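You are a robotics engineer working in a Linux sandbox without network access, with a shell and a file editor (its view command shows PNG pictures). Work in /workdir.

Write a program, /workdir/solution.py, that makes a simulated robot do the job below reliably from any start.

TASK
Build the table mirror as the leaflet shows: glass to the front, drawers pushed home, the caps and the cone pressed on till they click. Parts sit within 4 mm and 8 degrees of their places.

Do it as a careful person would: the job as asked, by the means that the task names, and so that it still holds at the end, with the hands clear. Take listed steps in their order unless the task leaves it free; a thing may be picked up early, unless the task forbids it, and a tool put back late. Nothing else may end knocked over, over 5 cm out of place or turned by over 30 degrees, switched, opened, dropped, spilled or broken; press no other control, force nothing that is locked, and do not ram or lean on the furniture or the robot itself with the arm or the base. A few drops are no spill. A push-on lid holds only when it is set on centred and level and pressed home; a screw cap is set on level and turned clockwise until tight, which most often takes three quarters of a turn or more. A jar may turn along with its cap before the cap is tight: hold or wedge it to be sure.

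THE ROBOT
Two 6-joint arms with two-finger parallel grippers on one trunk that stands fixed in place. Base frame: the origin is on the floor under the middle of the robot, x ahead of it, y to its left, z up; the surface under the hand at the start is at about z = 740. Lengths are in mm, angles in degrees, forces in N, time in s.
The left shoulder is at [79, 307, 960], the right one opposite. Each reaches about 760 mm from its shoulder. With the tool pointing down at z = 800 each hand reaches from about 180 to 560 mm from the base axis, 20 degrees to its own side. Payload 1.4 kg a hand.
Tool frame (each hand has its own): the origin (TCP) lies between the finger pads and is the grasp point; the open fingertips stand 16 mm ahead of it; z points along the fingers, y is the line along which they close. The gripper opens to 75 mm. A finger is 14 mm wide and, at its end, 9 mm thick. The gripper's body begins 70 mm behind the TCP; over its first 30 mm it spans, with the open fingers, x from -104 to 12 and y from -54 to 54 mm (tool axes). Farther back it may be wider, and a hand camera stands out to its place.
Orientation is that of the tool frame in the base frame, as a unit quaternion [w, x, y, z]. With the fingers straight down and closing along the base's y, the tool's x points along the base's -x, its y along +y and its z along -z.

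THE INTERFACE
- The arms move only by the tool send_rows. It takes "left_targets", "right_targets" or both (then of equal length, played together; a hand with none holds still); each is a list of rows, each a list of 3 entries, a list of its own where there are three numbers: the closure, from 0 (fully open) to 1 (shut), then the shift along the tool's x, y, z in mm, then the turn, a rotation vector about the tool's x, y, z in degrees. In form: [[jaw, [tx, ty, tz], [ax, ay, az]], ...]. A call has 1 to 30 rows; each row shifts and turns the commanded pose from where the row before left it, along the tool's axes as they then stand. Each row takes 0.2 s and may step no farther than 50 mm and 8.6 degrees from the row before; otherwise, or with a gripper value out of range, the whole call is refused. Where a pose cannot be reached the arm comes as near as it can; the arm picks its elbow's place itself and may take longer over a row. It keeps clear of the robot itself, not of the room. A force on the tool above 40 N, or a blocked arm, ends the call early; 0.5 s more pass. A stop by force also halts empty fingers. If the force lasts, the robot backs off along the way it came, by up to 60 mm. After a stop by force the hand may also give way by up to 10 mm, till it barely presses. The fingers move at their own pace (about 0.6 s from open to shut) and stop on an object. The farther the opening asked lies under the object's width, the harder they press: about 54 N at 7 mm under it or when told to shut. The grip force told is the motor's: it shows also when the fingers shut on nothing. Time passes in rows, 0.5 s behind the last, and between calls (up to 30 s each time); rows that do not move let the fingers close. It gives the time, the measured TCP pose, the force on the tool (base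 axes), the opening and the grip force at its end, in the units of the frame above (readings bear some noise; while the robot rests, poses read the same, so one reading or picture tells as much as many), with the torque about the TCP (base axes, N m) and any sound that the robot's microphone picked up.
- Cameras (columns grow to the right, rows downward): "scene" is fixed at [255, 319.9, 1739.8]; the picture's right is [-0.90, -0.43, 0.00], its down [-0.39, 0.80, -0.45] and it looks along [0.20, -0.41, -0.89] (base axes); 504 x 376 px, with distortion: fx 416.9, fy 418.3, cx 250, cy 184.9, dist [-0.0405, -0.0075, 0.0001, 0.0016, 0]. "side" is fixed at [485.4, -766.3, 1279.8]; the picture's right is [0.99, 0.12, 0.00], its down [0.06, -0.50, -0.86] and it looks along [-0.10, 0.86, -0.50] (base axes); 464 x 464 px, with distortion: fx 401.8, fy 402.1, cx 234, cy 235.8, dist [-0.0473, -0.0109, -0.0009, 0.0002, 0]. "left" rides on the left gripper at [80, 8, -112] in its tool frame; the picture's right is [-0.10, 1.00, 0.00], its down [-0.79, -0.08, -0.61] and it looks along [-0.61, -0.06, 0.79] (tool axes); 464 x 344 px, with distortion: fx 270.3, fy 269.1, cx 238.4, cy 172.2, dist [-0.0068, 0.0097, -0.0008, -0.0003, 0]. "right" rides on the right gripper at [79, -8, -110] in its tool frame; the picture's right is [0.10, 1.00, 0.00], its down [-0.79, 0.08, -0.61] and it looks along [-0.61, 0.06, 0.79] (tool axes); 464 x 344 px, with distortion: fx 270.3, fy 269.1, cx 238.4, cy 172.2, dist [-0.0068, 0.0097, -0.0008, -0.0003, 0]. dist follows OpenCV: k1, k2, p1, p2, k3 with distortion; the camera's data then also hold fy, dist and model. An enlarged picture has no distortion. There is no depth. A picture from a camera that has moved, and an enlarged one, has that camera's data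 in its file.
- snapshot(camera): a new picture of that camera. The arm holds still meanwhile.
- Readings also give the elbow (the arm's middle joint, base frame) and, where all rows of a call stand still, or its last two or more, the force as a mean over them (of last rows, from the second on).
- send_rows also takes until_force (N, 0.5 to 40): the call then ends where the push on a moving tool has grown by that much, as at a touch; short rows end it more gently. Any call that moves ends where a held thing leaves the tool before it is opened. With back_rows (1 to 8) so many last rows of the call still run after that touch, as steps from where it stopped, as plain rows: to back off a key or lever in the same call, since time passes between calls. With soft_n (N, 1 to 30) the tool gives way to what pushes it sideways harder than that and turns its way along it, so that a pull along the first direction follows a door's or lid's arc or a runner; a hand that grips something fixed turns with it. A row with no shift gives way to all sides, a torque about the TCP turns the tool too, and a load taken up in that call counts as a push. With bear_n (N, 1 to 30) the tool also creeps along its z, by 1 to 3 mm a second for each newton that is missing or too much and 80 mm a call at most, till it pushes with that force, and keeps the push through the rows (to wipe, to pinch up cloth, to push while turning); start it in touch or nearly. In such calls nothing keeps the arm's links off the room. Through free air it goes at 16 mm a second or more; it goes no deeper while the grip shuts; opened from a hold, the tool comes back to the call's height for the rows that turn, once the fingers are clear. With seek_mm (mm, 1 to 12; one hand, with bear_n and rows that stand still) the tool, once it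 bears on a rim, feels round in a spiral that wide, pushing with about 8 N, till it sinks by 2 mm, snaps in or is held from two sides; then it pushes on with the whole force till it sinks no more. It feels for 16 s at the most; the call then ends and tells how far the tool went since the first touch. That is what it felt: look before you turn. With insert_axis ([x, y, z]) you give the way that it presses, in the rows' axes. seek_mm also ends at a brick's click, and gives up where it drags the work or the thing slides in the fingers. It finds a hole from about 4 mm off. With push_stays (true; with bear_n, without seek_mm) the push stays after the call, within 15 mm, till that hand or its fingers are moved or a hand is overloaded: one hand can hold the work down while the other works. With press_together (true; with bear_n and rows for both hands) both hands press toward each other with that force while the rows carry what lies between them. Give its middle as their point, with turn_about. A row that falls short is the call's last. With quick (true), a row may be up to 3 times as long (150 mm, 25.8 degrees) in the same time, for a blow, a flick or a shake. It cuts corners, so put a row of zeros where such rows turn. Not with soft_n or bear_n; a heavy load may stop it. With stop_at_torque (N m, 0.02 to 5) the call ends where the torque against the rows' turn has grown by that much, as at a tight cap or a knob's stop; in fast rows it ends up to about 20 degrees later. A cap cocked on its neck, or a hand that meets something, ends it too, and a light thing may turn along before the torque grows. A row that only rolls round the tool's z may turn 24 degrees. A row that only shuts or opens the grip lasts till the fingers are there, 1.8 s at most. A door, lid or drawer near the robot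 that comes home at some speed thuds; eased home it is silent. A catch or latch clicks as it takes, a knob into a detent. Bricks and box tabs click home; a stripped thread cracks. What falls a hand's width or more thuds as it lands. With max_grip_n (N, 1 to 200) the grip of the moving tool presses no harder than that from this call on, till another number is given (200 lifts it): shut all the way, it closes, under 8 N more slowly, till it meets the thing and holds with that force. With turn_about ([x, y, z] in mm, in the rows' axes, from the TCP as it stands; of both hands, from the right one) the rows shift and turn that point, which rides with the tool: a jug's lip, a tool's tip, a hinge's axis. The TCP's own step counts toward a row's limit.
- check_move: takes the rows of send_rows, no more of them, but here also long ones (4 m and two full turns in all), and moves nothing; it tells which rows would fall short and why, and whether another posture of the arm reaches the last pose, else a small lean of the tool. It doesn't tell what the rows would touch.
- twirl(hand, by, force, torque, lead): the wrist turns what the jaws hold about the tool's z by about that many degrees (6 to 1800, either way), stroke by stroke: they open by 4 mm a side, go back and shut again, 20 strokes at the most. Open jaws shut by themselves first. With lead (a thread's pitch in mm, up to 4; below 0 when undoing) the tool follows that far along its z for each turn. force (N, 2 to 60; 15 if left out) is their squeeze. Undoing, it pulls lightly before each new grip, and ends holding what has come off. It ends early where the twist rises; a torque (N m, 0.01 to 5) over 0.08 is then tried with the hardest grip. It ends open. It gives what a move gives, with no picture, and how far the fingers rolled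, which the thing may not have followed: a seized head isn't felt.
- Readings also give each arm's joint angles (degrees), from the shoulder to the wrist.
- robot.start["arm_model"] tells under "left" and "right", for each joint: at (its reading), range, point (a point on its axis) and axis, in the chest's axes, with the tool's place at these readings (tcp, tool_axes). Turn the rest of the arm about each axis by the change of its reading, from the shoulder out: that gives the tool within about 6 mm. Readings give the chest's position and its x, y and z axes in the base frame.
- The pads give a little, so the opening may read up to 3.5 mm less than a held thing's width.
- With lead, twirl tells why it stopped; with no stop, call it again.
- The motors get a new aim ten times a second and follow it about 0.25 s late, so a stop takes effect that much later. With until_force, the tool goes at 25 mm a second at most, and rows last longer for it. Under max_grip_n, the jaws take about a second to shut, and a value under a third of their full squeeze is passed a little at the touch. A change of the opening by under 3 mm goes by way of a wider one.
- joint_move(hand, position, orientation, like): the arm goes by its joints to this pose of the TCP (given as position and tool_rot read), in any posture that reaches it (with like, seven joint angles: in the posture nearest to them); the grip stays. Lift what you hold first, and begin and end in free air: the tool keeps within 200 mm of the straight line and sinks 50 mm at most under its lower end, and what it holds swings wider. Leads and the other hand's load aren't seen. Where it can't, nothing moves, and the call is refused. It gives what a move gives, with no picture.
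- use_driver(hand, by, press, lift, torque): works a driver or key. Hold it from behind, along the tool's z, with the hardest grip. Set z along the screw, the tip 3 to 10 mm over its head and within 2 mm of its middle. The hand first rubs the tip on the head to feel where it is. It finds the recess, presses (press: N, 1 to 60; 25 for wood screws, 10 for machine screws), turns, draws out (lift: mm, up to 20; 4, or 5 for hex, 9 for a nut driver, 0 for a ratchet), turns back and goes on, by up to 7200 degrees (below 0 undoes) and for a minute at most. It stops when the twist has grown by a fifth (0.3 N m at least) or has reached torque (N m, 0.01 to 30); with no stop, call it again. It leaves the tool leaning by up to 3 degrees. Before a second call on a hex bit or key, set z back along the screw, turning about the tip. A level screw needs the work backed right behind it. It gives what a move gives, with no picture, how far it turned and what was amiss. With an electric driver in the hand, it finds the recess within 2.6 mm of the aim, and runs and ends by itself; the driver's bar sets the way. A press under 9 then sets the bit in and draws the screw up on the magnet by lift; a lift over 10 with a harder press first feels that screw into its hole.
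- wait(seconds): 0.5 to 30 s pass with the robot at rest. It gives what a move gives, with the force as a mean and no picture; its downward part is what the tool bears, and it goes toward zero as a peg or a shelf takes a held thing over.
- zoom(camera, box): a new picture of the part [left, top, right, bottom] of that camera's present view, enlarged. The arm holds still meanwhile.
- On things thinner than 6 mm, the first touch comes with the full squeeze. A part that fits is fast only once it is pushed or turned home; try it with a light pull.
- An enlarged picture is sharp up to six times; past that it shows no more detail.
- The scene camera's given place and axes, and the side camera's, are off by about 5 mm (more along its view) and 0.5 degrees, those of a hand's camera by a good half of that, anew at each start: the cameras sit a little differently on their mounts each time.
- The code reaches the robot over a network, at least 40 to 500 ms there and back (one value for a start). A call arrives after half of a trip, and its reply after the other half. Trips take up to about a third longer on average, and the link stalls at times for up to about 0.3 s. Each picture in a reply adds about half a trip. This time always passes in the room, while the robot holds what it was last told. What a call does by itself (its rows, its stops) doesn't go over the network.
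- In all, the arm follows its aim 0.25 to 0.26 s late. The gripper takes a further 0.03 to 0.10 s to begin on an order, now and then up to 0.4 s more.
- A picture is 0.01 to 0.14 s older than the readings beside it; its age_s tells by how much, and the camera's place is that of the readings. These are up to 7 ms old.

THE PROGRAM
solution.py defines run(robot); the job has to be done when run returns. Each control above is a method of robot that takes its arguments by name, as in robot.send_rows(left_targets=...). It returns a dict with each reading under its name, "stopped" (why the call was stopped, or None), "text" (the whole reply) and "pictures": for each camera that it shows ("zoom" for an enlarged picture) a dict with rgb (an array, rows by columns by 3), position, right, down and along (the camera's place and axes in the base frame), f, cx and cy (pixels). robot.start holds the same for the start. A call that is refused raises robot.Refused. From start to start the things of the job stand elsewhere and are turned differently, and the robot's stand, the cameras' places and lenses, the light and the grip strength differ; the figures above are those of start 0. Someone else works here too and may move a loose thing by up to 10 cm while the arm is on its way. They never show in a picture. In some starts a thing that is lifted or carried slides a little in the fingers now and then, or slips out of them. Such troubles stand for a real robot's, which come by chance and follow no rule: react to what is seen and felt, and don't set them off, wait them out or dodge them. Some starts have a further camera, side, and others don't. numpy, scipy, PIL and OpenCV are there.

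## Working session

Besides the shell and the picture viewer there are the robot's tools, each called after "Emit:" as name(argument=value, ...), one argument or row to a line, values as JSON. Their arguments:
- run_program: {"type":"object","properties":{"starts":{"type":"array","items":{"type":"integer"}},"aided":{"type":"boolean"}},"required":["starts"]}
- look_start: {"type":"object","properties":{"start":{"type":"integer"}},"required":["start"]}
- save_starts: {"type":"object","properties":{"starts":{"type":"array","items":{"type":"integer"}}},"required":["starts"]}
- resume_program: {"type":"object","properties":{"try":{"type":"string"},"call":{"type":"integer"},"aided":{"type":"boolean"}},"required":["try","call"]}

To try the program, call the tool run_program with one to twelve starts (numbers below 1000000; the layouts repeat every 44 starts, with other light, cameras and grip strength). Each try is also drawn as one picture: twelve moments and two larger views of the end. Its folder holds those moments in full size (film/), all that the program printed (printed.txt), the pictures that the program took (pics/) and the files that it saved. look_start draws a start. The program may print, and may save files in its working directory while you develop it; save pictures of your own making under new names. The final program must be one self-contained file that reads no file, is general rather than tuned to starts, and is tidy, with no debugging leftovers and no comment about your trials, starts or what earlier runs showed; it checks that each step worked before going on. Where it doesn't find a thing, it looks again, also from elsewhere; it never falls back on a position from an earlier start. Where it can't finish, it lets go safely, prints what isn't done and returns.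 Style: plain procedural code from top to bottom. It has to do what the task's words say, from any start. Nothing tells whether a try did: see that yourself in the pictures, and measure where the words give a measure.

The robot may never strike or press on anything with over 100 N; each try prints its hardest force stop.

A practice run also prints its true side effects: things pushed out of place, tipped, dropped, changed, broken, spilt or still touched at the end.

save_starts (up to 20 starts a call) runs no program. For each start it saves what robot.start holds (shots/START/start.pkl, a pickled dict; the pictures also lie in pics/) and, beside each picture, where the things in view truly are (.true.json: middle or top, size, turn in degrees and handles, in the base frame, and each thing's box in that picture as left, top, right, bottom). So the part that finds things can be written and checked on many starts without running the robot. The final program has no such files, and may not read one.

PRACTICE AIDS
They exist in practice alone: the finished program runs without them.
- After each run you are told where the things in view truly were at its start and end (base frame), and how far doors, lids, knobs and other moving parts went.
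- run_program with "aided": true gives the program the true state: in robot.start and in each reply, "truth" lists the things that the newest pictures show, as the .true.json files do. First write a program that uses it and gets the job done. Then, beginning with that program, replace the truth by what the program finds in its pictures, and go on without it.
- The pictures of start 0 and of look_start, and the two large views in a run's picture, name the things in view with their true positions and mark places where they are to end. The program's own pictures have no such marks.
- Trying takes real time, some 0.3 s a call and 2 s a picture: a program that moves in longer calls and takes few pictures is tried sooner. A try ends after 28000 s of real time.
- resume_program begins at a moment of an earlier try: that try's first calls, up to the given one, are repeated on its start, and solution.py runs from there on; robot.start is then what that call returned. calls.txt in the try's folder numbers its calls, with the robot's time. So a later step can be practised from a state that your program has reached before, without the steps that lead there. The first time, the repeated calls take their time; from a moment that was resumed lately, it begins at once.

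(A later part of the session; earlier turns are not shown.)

Emit:
run_program(
  starts=[177,181,184,185,186,187,188,189],
  aided=false,
)

```text
start 177: the program ran to its end; ended at 919 s after 499 calls; force stops 0; side effects: none; picture: runs/043_start177/film.png
truly, at the start (base frame, mm): cream drawer chest middle [373.0, 108.0, 785.0], turned 170.0 degrees; green mini drawer middle [340.0, 339.0, 765.0], turned -95.0 degrees; pink mini drawer middle [487.0, 326.0, 765.0], turned -95.0 degrees; purple mini drawer middle [332.0, 249.0, 765.0], turned -95.0 degrees; gold mirror post middle [384.0, -87.0, 805.0], turned -95.0 degrees; gold mirror post middle [377.0, -166.0, 805.0], turned -95.0 degrees; round pink mirror middle [470.0, -135.0, 812.0], turned -95.0 degrees; blue earring dish middle [382.0, 3.0, 756.0], turned -83.0 degrees; white post cap middle [274.0, -45.0, 759.0], turned -37.0 degrees; white post cap middle [281.0, -112.0, 759.0], turned -95.0 degrees; yellow ring cone middle [265.0, -155.0, 773.0], turned 9.0 degrees; green felt board middle [389.0, 79.0, 744.0], turned -95.0 degrees; folded lilac t-shirt middle [419.0, -434.0, 769.0], turned -89.0 degrees; folded lilac t-shirt middle [436.0, -429.0, 749.0], turned -91.0 degrees; wooden parts stand middle [425.0, -131.0, 781.0], turned -95.0 degrees; table mirror leaflet middle [722.0, 40.0, 873.0], turned -100.0 degrees
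truly, at the end (base frame, mm): cream drawer chest middle [477.0, 92.0, 785.0], turned -95.0 degrees; green mini drawer middle [476.0, 155.0, 777.0], turned -95.0 degrees; pink mini drawer middle [471.0, 93.0, 777.0], turned -95.0 degrees; purple mini drawer middle [465.0, 30.0, 777.0], turned -95.0 degrees; gold mirror post middle [510.0, 163.0, 853.0], turned -95.0 degrees; gold mirror post middle [497.0, 16.0, 853.0], turned -95.0 degrees; round pink mirror middle [504.0, 90.0, 885.0], turned -95.0 degrees; blue earring dish middle [462.0, 133.0, 808.0], turned -148.0 degrees; white post cap middle [497.0, 16.0, 910.0], turned 3.0 degrees; white post cap middle [510.0, 163.0, 910.0], turned -69.0 degrees; yellow ring cone middle [451.0, 44.0, 825.0], turned 98.0 degrees; folded lilac t-shirt middle [419.0, -434.0, 769.0], turned -89.0 degrees; folded lilac t-shirt middle [436.0, -429.0, 749.0], turned -91.0 degrees; wooden parts stand middle [425.0, -131.0, 781.0], turned -95.0 degrees; white washing basket middle [475.0, 540.0, 785.0], turned -180.0 degrees; green felt board middle [389.0, 79.0, 744.0], turned -95.0 degrees
The mirror is built.

start 181: the program ran to its end; ended at 959 s after 542 calls; force stops 0; side effects: none; picture: runs/043_start181/film.png
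truly, at the start (base frame, mm): cream drawer chest middle [430.0, 37.0, 785.0], turned -91.0 degrees; green mini drawer middle [318.0, 284.0, 765.0], turned -91.0 degrees; pink mini drawer middle [465.0, 281.0, 765.0], turned -91.0 degrees; purple mini drawer middle [316.0, 194.0, 765.0], turned -91.0 degrees; gold mirror post middle [392.0, -138.0, 805.0], turned -91.0 degrees; gold mirror post middle [390.0, -218.0, 805.0], turned -91.0 degrees; round pink mirror middle [481.0, -179.0, 812.0], turned -91.0 degrees; blue earring dish middle [311.0, 86.0, 756.0], turned 53.0 degrees; white post cap middle [292.0, -111.0, 759.0], turned -91.0 degrees; white post cap middle [291.0, -171.0, 759.0], turned -91.0 degrees; yellow ring cone middle [273.0, -230.0, 773.0], turned 17.0 degrees; green felt board middle [385.0, 28.0, 744.0], turned -91.0 degrees; wooden parts stand middle [436.0, -179.0, 781.0], turned -91.0 degrees; table mirror leaflet middle [665.0, -53.0, 873.0], turned -92.0 degrees; folded lilac t-shirt middle [419.0, -484.0, 769.0], turned -89.0 degrees; folded lilac t-shirt middle [436.0, -479.0, 749.0], turned -91.0 degrees
truly, at the end (base frame, mm): cream drawer chest middle [469.0, 43.0, 785.0], turned -91.0 degrees; green mini drawer middle [464.0, 106.0, 777.0], turned -92.0 degrees; pink mini drawer middle [463.0, 44.0, 777.0], turned -91.0 degrees; purple mini drawer middle [461.0, -21.0, 777.0], turned -92.0 degrees; gold mirror post middle [497.0, 116.0, 853.0], turned -91.0 degrees; gold mirror post middle [493.0, -32.0, 853.0], turned -91.0 degrees; round pink mirror middle [495.0, 43.0, 885.0], turned -91.0 degrees; blue earring dish middle [450.0, 83.0, 808.0], turned 83.0 degrees; white post cap middle [493.0, -32.0, 910.0], turned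 -47.0 degrees; white post cap middle [497.0, 116.0, 910.0], turned -31.0 degrees; yellow ring cone middle [446.0, -7.0, 825.0], turned -44.0 degrees; folded lilac t-shirt middle [419.0, -484.0, 769.0], turned -89.0 degrees; folded lilac t-shirt middle [436.0, -479.0, 749.0], turned -91.0 degrees; wooden parts stand middle [436.0, -179.0, 781.0], turned -91.0 degrees; white washing basket middle [475.0, 490.0, 785.0], turned -180.0 degrees; lilac t-shirt middle [497.0, 498.0, 788.0]
The mirror is built.

start 184: the program ran to its end; ended at 788 s after 484 calls; force stops 0; side effects: none; picture: runs/043_start184/film.png
truly, at the start (base frame, mm): cream drawer chest middle [418.0, -79.0, 785.0], turned -12.0 degrees; green mini drawer middle [349.0, 185.0, 765.0], turned -89.0 degrees; pink mini drawer middle [511.0, 178.0, 765.0], turned -133.0 degrees; purple mini drawer middle [350.0, 95.0, 765.0], turned -89.0 degrees; gold mirror post middle [438.0, -234.0, 805.0], turned -89.0 degrees; gold mirror post middle [439.0, -314.0, 805.0], turned -89.0 degrees; round pink mirror middle [528.0, -272.0, 812.0], turned -89.0 degrees; blue earring dish middle [619.0, 18.0, 748.0], turned 0.0 degrees; white post cap middle [348.0, -221.0, 759.0], turned 90.0 degrees; white post cap middle [338.0, -270.0, 759.0], turned -89.0 degrees; yellow ring cone middle [353.0, -349.0, 773.0], turned 28.0 degrees; white washing basket middle [525.0, 390.0, 785.0], turned 180.0 degrees; wooden parts stand middle [483.0, -273.0, 781.0], turned -89.0 degrees; lilac t-shirt middle [548.0, 398.0, 788.0]; green felt board middle [425.0, -69.0, 744.0], turned -89.0 degrees
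truly, at the end (base frame, mm): cream drawer chest middle [440.0, -88.0, 785.0], turned -139.0 degrees; green mini drawer middle [484.0, -40.0, 777.0], turned -138.0 degrees; pink mini drawer middle [437.0, -82.0, 777.0], turned -139.0 degrees; purple mini drawer middle [388.0, -124.0, 777.0], turned -139.0 degrees; gold mirror post middle [402.0, -156.0, 853.0], turned -139.0 degrees; gold mirror post middle [513.0, -59.0, 853.0], turned 41.0 degrees; round pink mirror middle [457.0, -108.0, 885.0], turned -139.0 degrees; blue earring dish middle [458.0, -47.0, 808.0], turned -48.0 degrees; white post cap middle [401.0, -156.0, 910.0], turned 11.0 degrees; white post cap middle [513.0, -59.0, 910.0], turned -78.0 degrees; yellow ring cone middle [388.0, -104.0, 825.0], turned -112.0 degrees; wooden parts stand middle [484.0, -273.0, 781.0], turned -90.0 degrees; white washing basket middle [525.0, 390.0, 785.0], turned 180.0 degrees; folded lilac t-shirt middle [469.0, -584.0, 769.0], turned -89.0 degrees
Trouble: the chest is not seen where it was
The mirror is built.

start 185: the program ran to its end; ended at 835 s after 513 calls; force stops 0; side effects: none; picture: runs/043_start185/film.png
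truly, at the start (base frame, mm): cream drawer chest middle [351.0, -9.0, 785.0], turned 177.0 degrees; green mini drawer middle [344.0, 250.0, 765.0], turned -91.0 degrees; pink mini drawer middle [494.0, 224.0, 765.0], turned 88.0 degrees; purple mini drawer middle [343.0, 160.0, 765.0], turned -91.0 degrees; gold mirror post middle [422.0, -171.0, 805.0], turned -91.0 degrees; gold mirror post middle [421.0, -251.0, 805.0], turned -91.0 degrees; round pink mirror middle [511.0, -212.0, 812.0], turned -91.0 degrees; blue earring dish middle [528.0, 140.0, 756.0], turned -14.0 degrees; white post cap middle [336.0, -152.0, 759.0], turned -158.0 degrees; white post cap middle [321.0, -205.0, 759.0], turned -91.0 degrees; yellow ring cone middle [321.0, -265.0, 773.0], turned -91.0 degrees; green felt board middle [413.0, -6.0, 744.0], turned -91.0 degrees; folded lilac t-shirt middle [469.0, -534.0, 769.0], turned -89.0 degrees; folded lilac t-shirt middle [486.0, -529.0, 749.0], turned -91.0 degrees; wooden parts stand middle [466.0, -211.0, 781.0], turned -91.0 degrees
truly, at the end (base frame, mm): cream drawer chest middle [476.0, -2.0, 785.0], turned -90.0 degrees; green mini drawer middle [470.0, 63.0, 777.0], turned -90.0 degrees; pink mini drawer middle [469.0, -2.0, 777.0], turned -91.0 degrees; purple mini drawer middle [468.0, -66.0, 777.0], turned -89.0 degrees; gold mirror post middle [503.0, 72.0, 853.0], turned -90.0 degrees; gold mirror post middle [502.0, -76.0, 854.0], turned -90.0 degrees; round pink mirror middle [502.0, -1.0, 885.0], turned -90.0 degrees; blue earring dish middle [456.0, 38.0, 808.0], turned -44.0 degrees; white post cap middle [502.0, -77.0, 910.0], turned -113.0 degrees; white post cap middle [503.0, 72.0, 910.0], turned -76.0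 degrees; yellow ring cone middle [454.0, -52.0, 825.0], turned -166.0 degrees; folded lilac t-shirt middle [469.0, -534.0, 769.0], turned -89.0 degrees; wooden parts stand middle [467.0, -211.0, 781.0], turned -91.0 degrees; folded lilac t-shirt middle [486.0, -529.0, 749.0], turned -91.0 degrees; white washing basket middle [525.0, 440.0, 785.0], turned -180.0 degrees
The mirror is built.

start 186: the program ran to its end; ended at 816 s after 567 calls; force stops 0; side effects: none; picture: runs/043_start186/film.png
truly, at the start (base frame, mm): cream drawer chest middle [581.0, 146.0, 785.0], turned 60.0 degrees; green mini drawer middle [409.0, 332.0, 765.0], turned 65.0 degrees; pink mini drawer middle [560.0, 315.0, 765.0], turned -90.0 degrees; purple mini drawer middle [413.0, 225.0, 765.0], turned -90.0 degrees; gold mirror post middle [495.0, -105.0, 805.0], turned -90.0 degrees; gold mirror post middle [495.0, -185.0, 805.0], turned -90.0 degrees; round pink mirror middle [585.0, -145.0, 812.0], turned -90.0 degrees; blue earring dish middle [433.0, -30.0, 756.0], turned -95.0 degrees; white post cap middle [395.0, -80.0, 759.0], turned -90.0 degrees; white post cap middle [397.0, -150.0, 759.0], turned -102.0 degrees; yellow ring cone middle [395.0, -200.0, 773.0], turned -90.0 degrees; green felt board middle [485.0, 60.0, 744.0], turned -90.0 degrees; wooden parts stand middle [540.0, -145.0, 781.0], turned -90.0 degrees; folded lilac t-shirt middle [519.0, -434.0, 769.0], turned -89.0 degrees; folded lilac t-shirt middle [536.0, -429.0, 749.0], turned -91.0 degrees
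truly, at the end (base frame, mm): cream drawer chest middle [475.0, 52.0, 785.0], turned -90.0 degrees; green mini drawer middle [468.0, 117.0, 777.0], turned -90.0 degrees; pink mini drawer middle [468.0, 52.0, 777.0], turned -89.0 degrees; purple mini drawer middle [468.0, -11.0, 777.0], turned -91.0 degrees; gold mirror post middle [501.0, -21.0, 853.0], turned -90.0 degrees; gold mirror post middle [501.0, 127.0, 853.0], turned -90.0 degrees; round pink mirror middle [500.0, 53.0, 885.0], turned -90.0 degrees; blue earring dish middle [455.0, 93.0, 808.0], turned -96.0 degrees; white post cap middle [501.0, -22.0, 910.0], turned -60.0 degrees; white post cap middle [501.0, 127.0, 910.0], turned -101.0 degrees; yellow ring cone middle [453.0, 2.0, 825.0], turned -180.0 degrees; folded lilac t-shirt middle [519.0, -434.0, 769.0], turned -89.0 degrees
The mirror is built.

start 187: the program ran to its end; ended at 786 s after 495 calls; force stops 0; side effects: none; picture: runs/043_start187/film.png
truly, at the start (base frame, mm): cream drawer chest middle [458.0, 1.0, 785.0], turned 71.0 degrees; green mini drawer middle [468.0, 243.0, 765.0], turned -92.0 degrees; pink mini drawer middle [615.0, 238.0, 765.0], turned -92.0 degrees; purple mini drawer middle [465.0, 153.0, 765.0], turned -92.0 degrees; gold mirror post middle [535.0, -180.0, 805.0], turned -92.0 degrees; gold mirror post middle [532.0, -260.0, 805.0], turned -92.0 degrees; round pink mirror middle [624.0, -223.0, 812.0], turned -92.0 degrees; blue earring dish middle [602.0, -46.0, 756.0], turned 106.0 degrees; white post cap middle [436.0, -151.0, 759.0], turned -92.0 degrees; white post cap middle [453.0, -202.0, 759.0], turned 73.0 degrees; yellow ring cone middle [451.0, -289.0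, 773.0], turned 0.0 degrees; folded lilac t-shirt middle [569.0, -534.0, 769.0], turned -89.0 degrees; white washing basket middle [625.0, 440.0, 785.0], turned -180.0 degrees; lilac t-shirt middle [647.0, 448.0, 788.0]; folded lilac t-shirt middle [586.0, -529.0, 749.0], turned -91.0 degrees
truly, at the end (base frame, mm): cream drawer chest middle [461.0, -20.0, 785.0], turned -92.0 degrees; green mini drawer middle [455.0, 45.0, 777.0], turned -93.0 degrees; pink mini drawer middle [454.0, -19.0, 777.0], turned -92.0 degrees; purple mini drawer middle [451.0, -83.0, 777.0], turned -93.0 degrees; gold mirror post middle [484.0, -95.0, 854.0], turned -92.0 degrees; gold mirror post middle [489.0, 53.0, 853.0], turned -92.0 degrees; round pink mirror middle [487.0, -20.0, 885.0], turned -92.0 degrees; blue earring dish middle [442.0, 21.0, 808.0], turned 45.0 degrees; white post cap middle [484.0, -96.0, 910.0], turned -109.0 degrees; white post cap middle [489.0, 54.0, 910.0], turned 131.0 degrees; yellow ring cone middle [437.0, -69.0, 825.0], turned -92.0 degrees
Trouble: the fingers did not close on the mirror
The mirror is built.

start 188: the program ran to its end; ended at 689 s after 449 calls; force stops 0; side effects: none; picture: runs/043_start188/film.png
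truly, at the start (base frame, mm): cream drawer chest middle [469.0, -79.0, 785.0], turned 39.0 degrees; green mini drawer middle [463.0, 165.0, 765.0], turned -90.0 degrees; pink mini drawer middle [610.0, 165.0, 765.0], turned -90.0 degrees; purple mini drawer middle [463.0, 75.0, 765.0], turned -90.0 degrees; gold mirror post middle [545.0, -255.0, 805.0], turned -90.0 degrees; gold mirror post middle [545.0, -335.0, 805.0], turned -90.0 degrees; round pink mirror middle [635.0, -295.0, 812.0], turned -90.0 degrees; blue earring dish middle [578.0, 62.0, 756.0], turned 85.0 degrees; white post cap middle [445.0, -230.0, 759.0], turned -90.0 degrees; white post cap middle [445.0, -290.0, 759.0], turned -90.0 degrees; yellow ring cone middle [445.0, -350.0, 773.0], turned -90.0 degrees; wooden parts stand middle [590.0, -295.0, 781.0], turned -90.0 degrees; green felt board middle [535.0, -90.0, 744.0], turned -90.0 degrees; white washing basket middle [625.0, 390.0, 785.0], turned 180.0 degrees; lilac t-shirt middle [648.0, 398.0, 788.0]; folded lilac t-shirt middle [569.0, -584.0, 769.0], turned -89.0 degrees
truly, at the end (base frame, mm): cream drawer chest middle [477.0, -96.0, 785.0], turned -110.0 degrees; green mini drawer middle [493.0, -33.0, 777.0], turned -110.0 degrees; pink mini drawer middle [471.0, -93.0, 777.0], turned -110.0 degrees; purple mini drawer middle [449.0, -153.0, 777.0], turned -110.0 degrees; gold mirror post middle [476.0, -174.0, 853.0], turned -110.0 degrees; gold mirror post middle [527.0, -36.0, 854.0], turned 70.0 degrees; round pink mirror middle [501.0, -106.0, 885.0], turned -110.0 degrees; blue earring dish middle [472.0, -53.0, 808.0], turned 95.0 degrees; white post cap middle [476.0, -174.0, 910.0], turned -110.0 degrees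; white post cap middle [526.0, -36.0, 910.0], turned -34.0 degrees; yellow ring cone middle [439.0, -136.0, 825.0], turned 175.0 degrees
The mirror is built.

start 189: the program ran to its end; ended at 917 s after 533 calls; force stops 0; side effects: none; picture: runs/043_start189/film.png
truly, at the start (base frame, mm): cream drawer chest middle [347.0, 1.0, 785.0], turned 7.0 degrees; green mini drawer middle [309.0, 281.0, 765.0], turned -92.0 degrees; pink mini drawer middle [453.0, 286.0, 765.0], turned 145.0 degrees; purple mini drawer middle [306.0, 191.0, 765.0], turned -92.0 degrees; gold mirror post middle [378.0, -141.0, 805.0], turned -92.0 degrees; gold mirror post middle [375.0, -221.0, 805.0], turned -92.0 degrees; round pink mirror middle [467.0, -184.0, 812.0], turned -92.0 degrees; blue earring dish middle [531.0, 130.0, 755.0], turned -111.0 degrees; white post cap middle [264.0, -114.0, 759.0], turned -109.0 degrees; white post cap middle [277.0, -173.0, 759.0], turned -92.0 degrees; yellow ring cone middle [275.0, -233.0, 773.0], turned -92.0 degrees; green felt board middle [373.0, 24.0, 744.0], turned -92.0 degrees; wooden parts stand middle [422.0, -183.0, 781.0], turned -92.0 degrees; folded lilac t-shirt middle [419.0, -484.0, 769.0], turned -89.0 degrees; folded lilac t-shirt middle [436.0, -479.0, 749.0], turned -91.0 degrees
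truly, at the end (base frame, mm): cream drawer chest middle [399.0, 17.0, 785.0], turned -152.0 degrees; green mini drawer middle [452.0, 53.0, 777.0], turned -151.0 degrees; pink mini drawer middle [396.0, 23.0, 777.0], turned -151.0 degrees; purple mini drawer middle [340.0, -7.0, 777.0], turned -151.0 degrees; gold mirror post middle [347.0, -41.0, 853.0], turned -152.0 degrees; gold mirror post middle [477.0, 29.0, 853.0], turned -152.0 degrees; round pink mirror middle [412.0, -6.0, 885.0], turned -151.0 degrees; blue earring dish middle [426.0, 52.0, 808.0], turned 173.0 degrees; white post cap middle [346.0, -41.0, 910.0], turned -171.0 degrees; white post cap middle [477.0, 29.0, 910.0], turned -4.0 degrees; yellow ring cone middle [345.0, 13.0, 825.0], turned -64.0 degrees; folded lilac t-shirt middle [419.0, -484.0, 769.0], turned -89.0 degrees; folded lilac t-shirt middle [436.0, -479.0, 749.0], turned -91.0 degrees; wooden parts stand middle [422.0, -183.0, 781.0], turned -92.0 degrees; white washing basket middle [475.0, 490.0, 785.0], turned 180.0 degrees; lilac t-shirt middle [498.0, 498.0, 788.0]
Trouble: the purple drawer is not seen where it was
Trouble: the dish is not seen where it was
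The mirror is built.
```

```bash
cd /workdir; grep -n -B12 -A22 "TROUBLE the fingers did not close on the mirror" runs/043_start187/debug.txt | cut -c1-200; echo; grep -A9 "TROUBLE" runs/043_start184/debug.txt | grep -E "TROUBLE|SEEK|STOCK" | cut -c1-260;  grep -B3 "TROUBLE" runs/043_start184/debug.txt | cut -c1-200; grep -E "STOCK" runs/043_start184/debug.txt | cut -c1-200
```

```text
525-[340] BRING mirror t=511
526-[340] TAKE mirror right pitch 45 w 9.8 cost 6.8 t=511
527-[341]   l 24 d[-249.3 -122.6   90.1]  p[ 155.6  365.1 1000.8] F[ 1.  -0.2  0. ] gap 74.9 
528-[342]   r 14 d[ 120.7 -159.6  -44.9]  p[ 605.5 -274.1  886.5] F[-0.1 -0.3  1. ] gap 47.3 
529-[344] LOOK r mirror found fix [-0.9 -0.4 -0.5] m 739/943 0.61(0.67,0.87,78)
530-[344]    mirror moved MUCH [ 4.3  3.6  0.7 -1.  -1.9 -3.6] inchest [194.1 176.2  64.9] r[ 2.7 -0.3 -3.5]
531-[345]   r 8 d[  9.6  35.4 -32.2] {'until_force': 18} p[ 613.6 -238.6  853.3] F[-0.8 -0.3  0.5] gap 47.3 
532-[346] LOOK r mirror found fix [0.6 0.3 0.3] m 377/537
533-[346]    mirror moved [-0.3  0.2  0.  -0.1  0.   0.1] inchest [193.9 175.8  64.9] r[ 2.7 -0.4 -3.3]
534-[347]   r 2 d[ 2.   4.1 -4.3]  p[ 614.9 -232.9  846.4] F[ 1.7 -0.7 -0.9] gap 47.3 
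535-[348]   r 1 d[ 0.7 -1.6  2.7]  p[ 615.4 -233.9  848.6] F[ 0.4 -0.9 -0.3] gap 47.3 
536-[349]   r 1 d[0. 0. 0.] {'max_grip_n': 40} p[ 615.7 -234.7  850.6] F[ 4.8 -0.3  1.6] gap 12.4 
537:[349] TROUBLE the fingers did not close on the mirror
538-[349] RECOVER t=521
539-[350]   r 0 d0 {'seconds': 1.0} p[ 614.9 -234.6  850.6] F[ 2.7 -0.4  1.4] gap 12.4 
540-[351]   r 1 d[0. 0. 0.]  p[ 615.8 -234.6  850.1] F[1.8 0.4 0.6] gap 48.4 
541-[352]   r 8 d[-13.6 -31.8  32. ]  p[ 601.9 -268.5  879.3] F[ 0.8 -0.5 -0.5] gap 48.4 
542-[353]   r 10 d[-10.1  -1.   90. ]  p[ 591.2 -267.4  968.9] F[ 2.  -0.7 -0.5] gap 48.4 
543-[353] SURVEY t=526
544-[354]   r 30 d[-205.9  -12.3  112.6]  p[ 390.8 -380.  1025.2] F[ 3.  -0.1  1.9] gap 48.4 
545-[355]   r 30 d[-181.   115.    11.1]  p[ 173.1 -373.4 1004. ] F[0.1 0.5 0.1] gap 48.4 
546-[356]   r 3 d[-18.1   6.3  -7.3]  p[ 154.3 -368.1  995.7] F[-0.1  0.9 -0.7] gap 48.4 
547-[361] SEEK mirror 1 0.73(0.81,0.86,110) 0.74(0.80,0.91,82) 0.74(0.80,0.90,75) 0.39(0.75,0.32,64) 0.67(0.74,0.86,102) 0.37(0.78,0.25,58) 0.10(0.30,0.04,53) 0.14(0.39,0.08,22) 0.69(0.78,0.84,99) 0.1
548-[361] STOCK missing [] chest est [461.  -11.3 785. ] y-92.0 t0.0
549-[361] NEXT_STEP t=537
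550-[361] EXAMINE mirror t=537
551-[362]   r 19 d[285.2 293.2 -29.7]  p[ 558.8 -270.6  902.3] F[-3.3  0.2 -1.3] gap 75.2 
552-[364] LOOK r board found fix [ 0.6 -1.5  0.8] m 916/1136
553-[365]   r 12 d[36.7 66.1 -1.7]  p[ 556.4 -190.1  901.9] F[1.4 0.7 0.4] gap 75.2 
554-[367] LOOK r board found fix [-0.4  0.6 -1.4] m 788/975
555-[367] SEEK mirror 2 0.71(0.76,0.90,448) 0.71(0.76,0.90,448) 0.38(0.75,0.30,348) 0.71(0.76,0.90,450) 0.39(0.76,0.30,346) 0.17(0.26,0.47,347) 0.10(0.17,0.44,349) 0.17(0.27,0.50,348) 0.13(0.20,0.49,2
556-[367] BRING mirror t=546
557-[367] TAKE mirror right pitch 45 w 9.8 cost 7.4 t=546
558-[368]   r 25 d[78.4  3.9  3.6]  p[ 603.4 -271.6  886.3] F[ 1.9 -0.8 -0.4] gap 47.9 
559-[370] LOOK r mirror found fix [1.9 2.5 4. ] m 455/897 0.75(0.80,0.91,80)

[34] TROUBLE the chest is not seen where it was
[42] SEEK chest 1 0.74(0.83,0.85,242) 0.76(0.84,0.86,244) 0.37(0.54,0.55,242) 0.37(0.54,0.55,243) 0.22(0.55,0.16,89) at [471.9 -32.8 789.6] up [0. 0. 1.] t0 true []
[42] STOCK missing [] chest est [471.9 -32.8 785. ] y-12.3 t0.0
[32] TAKE chest right pitch 12 w 22.4 cost 3.6 t=56
[33]   r 20 d[ 16.9 208.8 -53.1]  p[491.5 -83.1 862.6] F[-3.7 -3.  -1.2] gap 42.1 
[34] LOOK r chest unclear fix [ 0.3 -0.5  0.1] m 200/612
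[34] TROUBLE the chest is not seen where it was
[11] STOCK missing [] chest est [420.1 -79.  785. ] y-12.4 t0.0
[42] STOCK missing [] chest est [471.9 -32.8 785. ] y-12.3 t0.0
```

```bash
cd /workdir; ls; ls runs | tail -20; wc -l src/*
```

```text
pics
runs
shots
solution.py
src
start0
tools
v
040_start107
040_start110
040_start114
040_start97
041_start176
041_start177
041_start178
041_start179
041_start180
041_start181
041_start182
041_start183
043_start177
043_start181
043_start184
043_start185
043_start186
043_start187
043_start188
043_start189
      0 src/__pycache__
    360 src/cell.py
    220 src/debug.py
     63 src/dev0.py
     33 src/dev1.py
    267 src/find.py
     76 src/geo.py
     12 src/head.txt
    658 src/job.py
     56 src/kin.py
    270 src/move.py
    149 src/parts.py
    386 src/plan.py
    346 src/see.py
    140 src/shape.py
   3036 total
```

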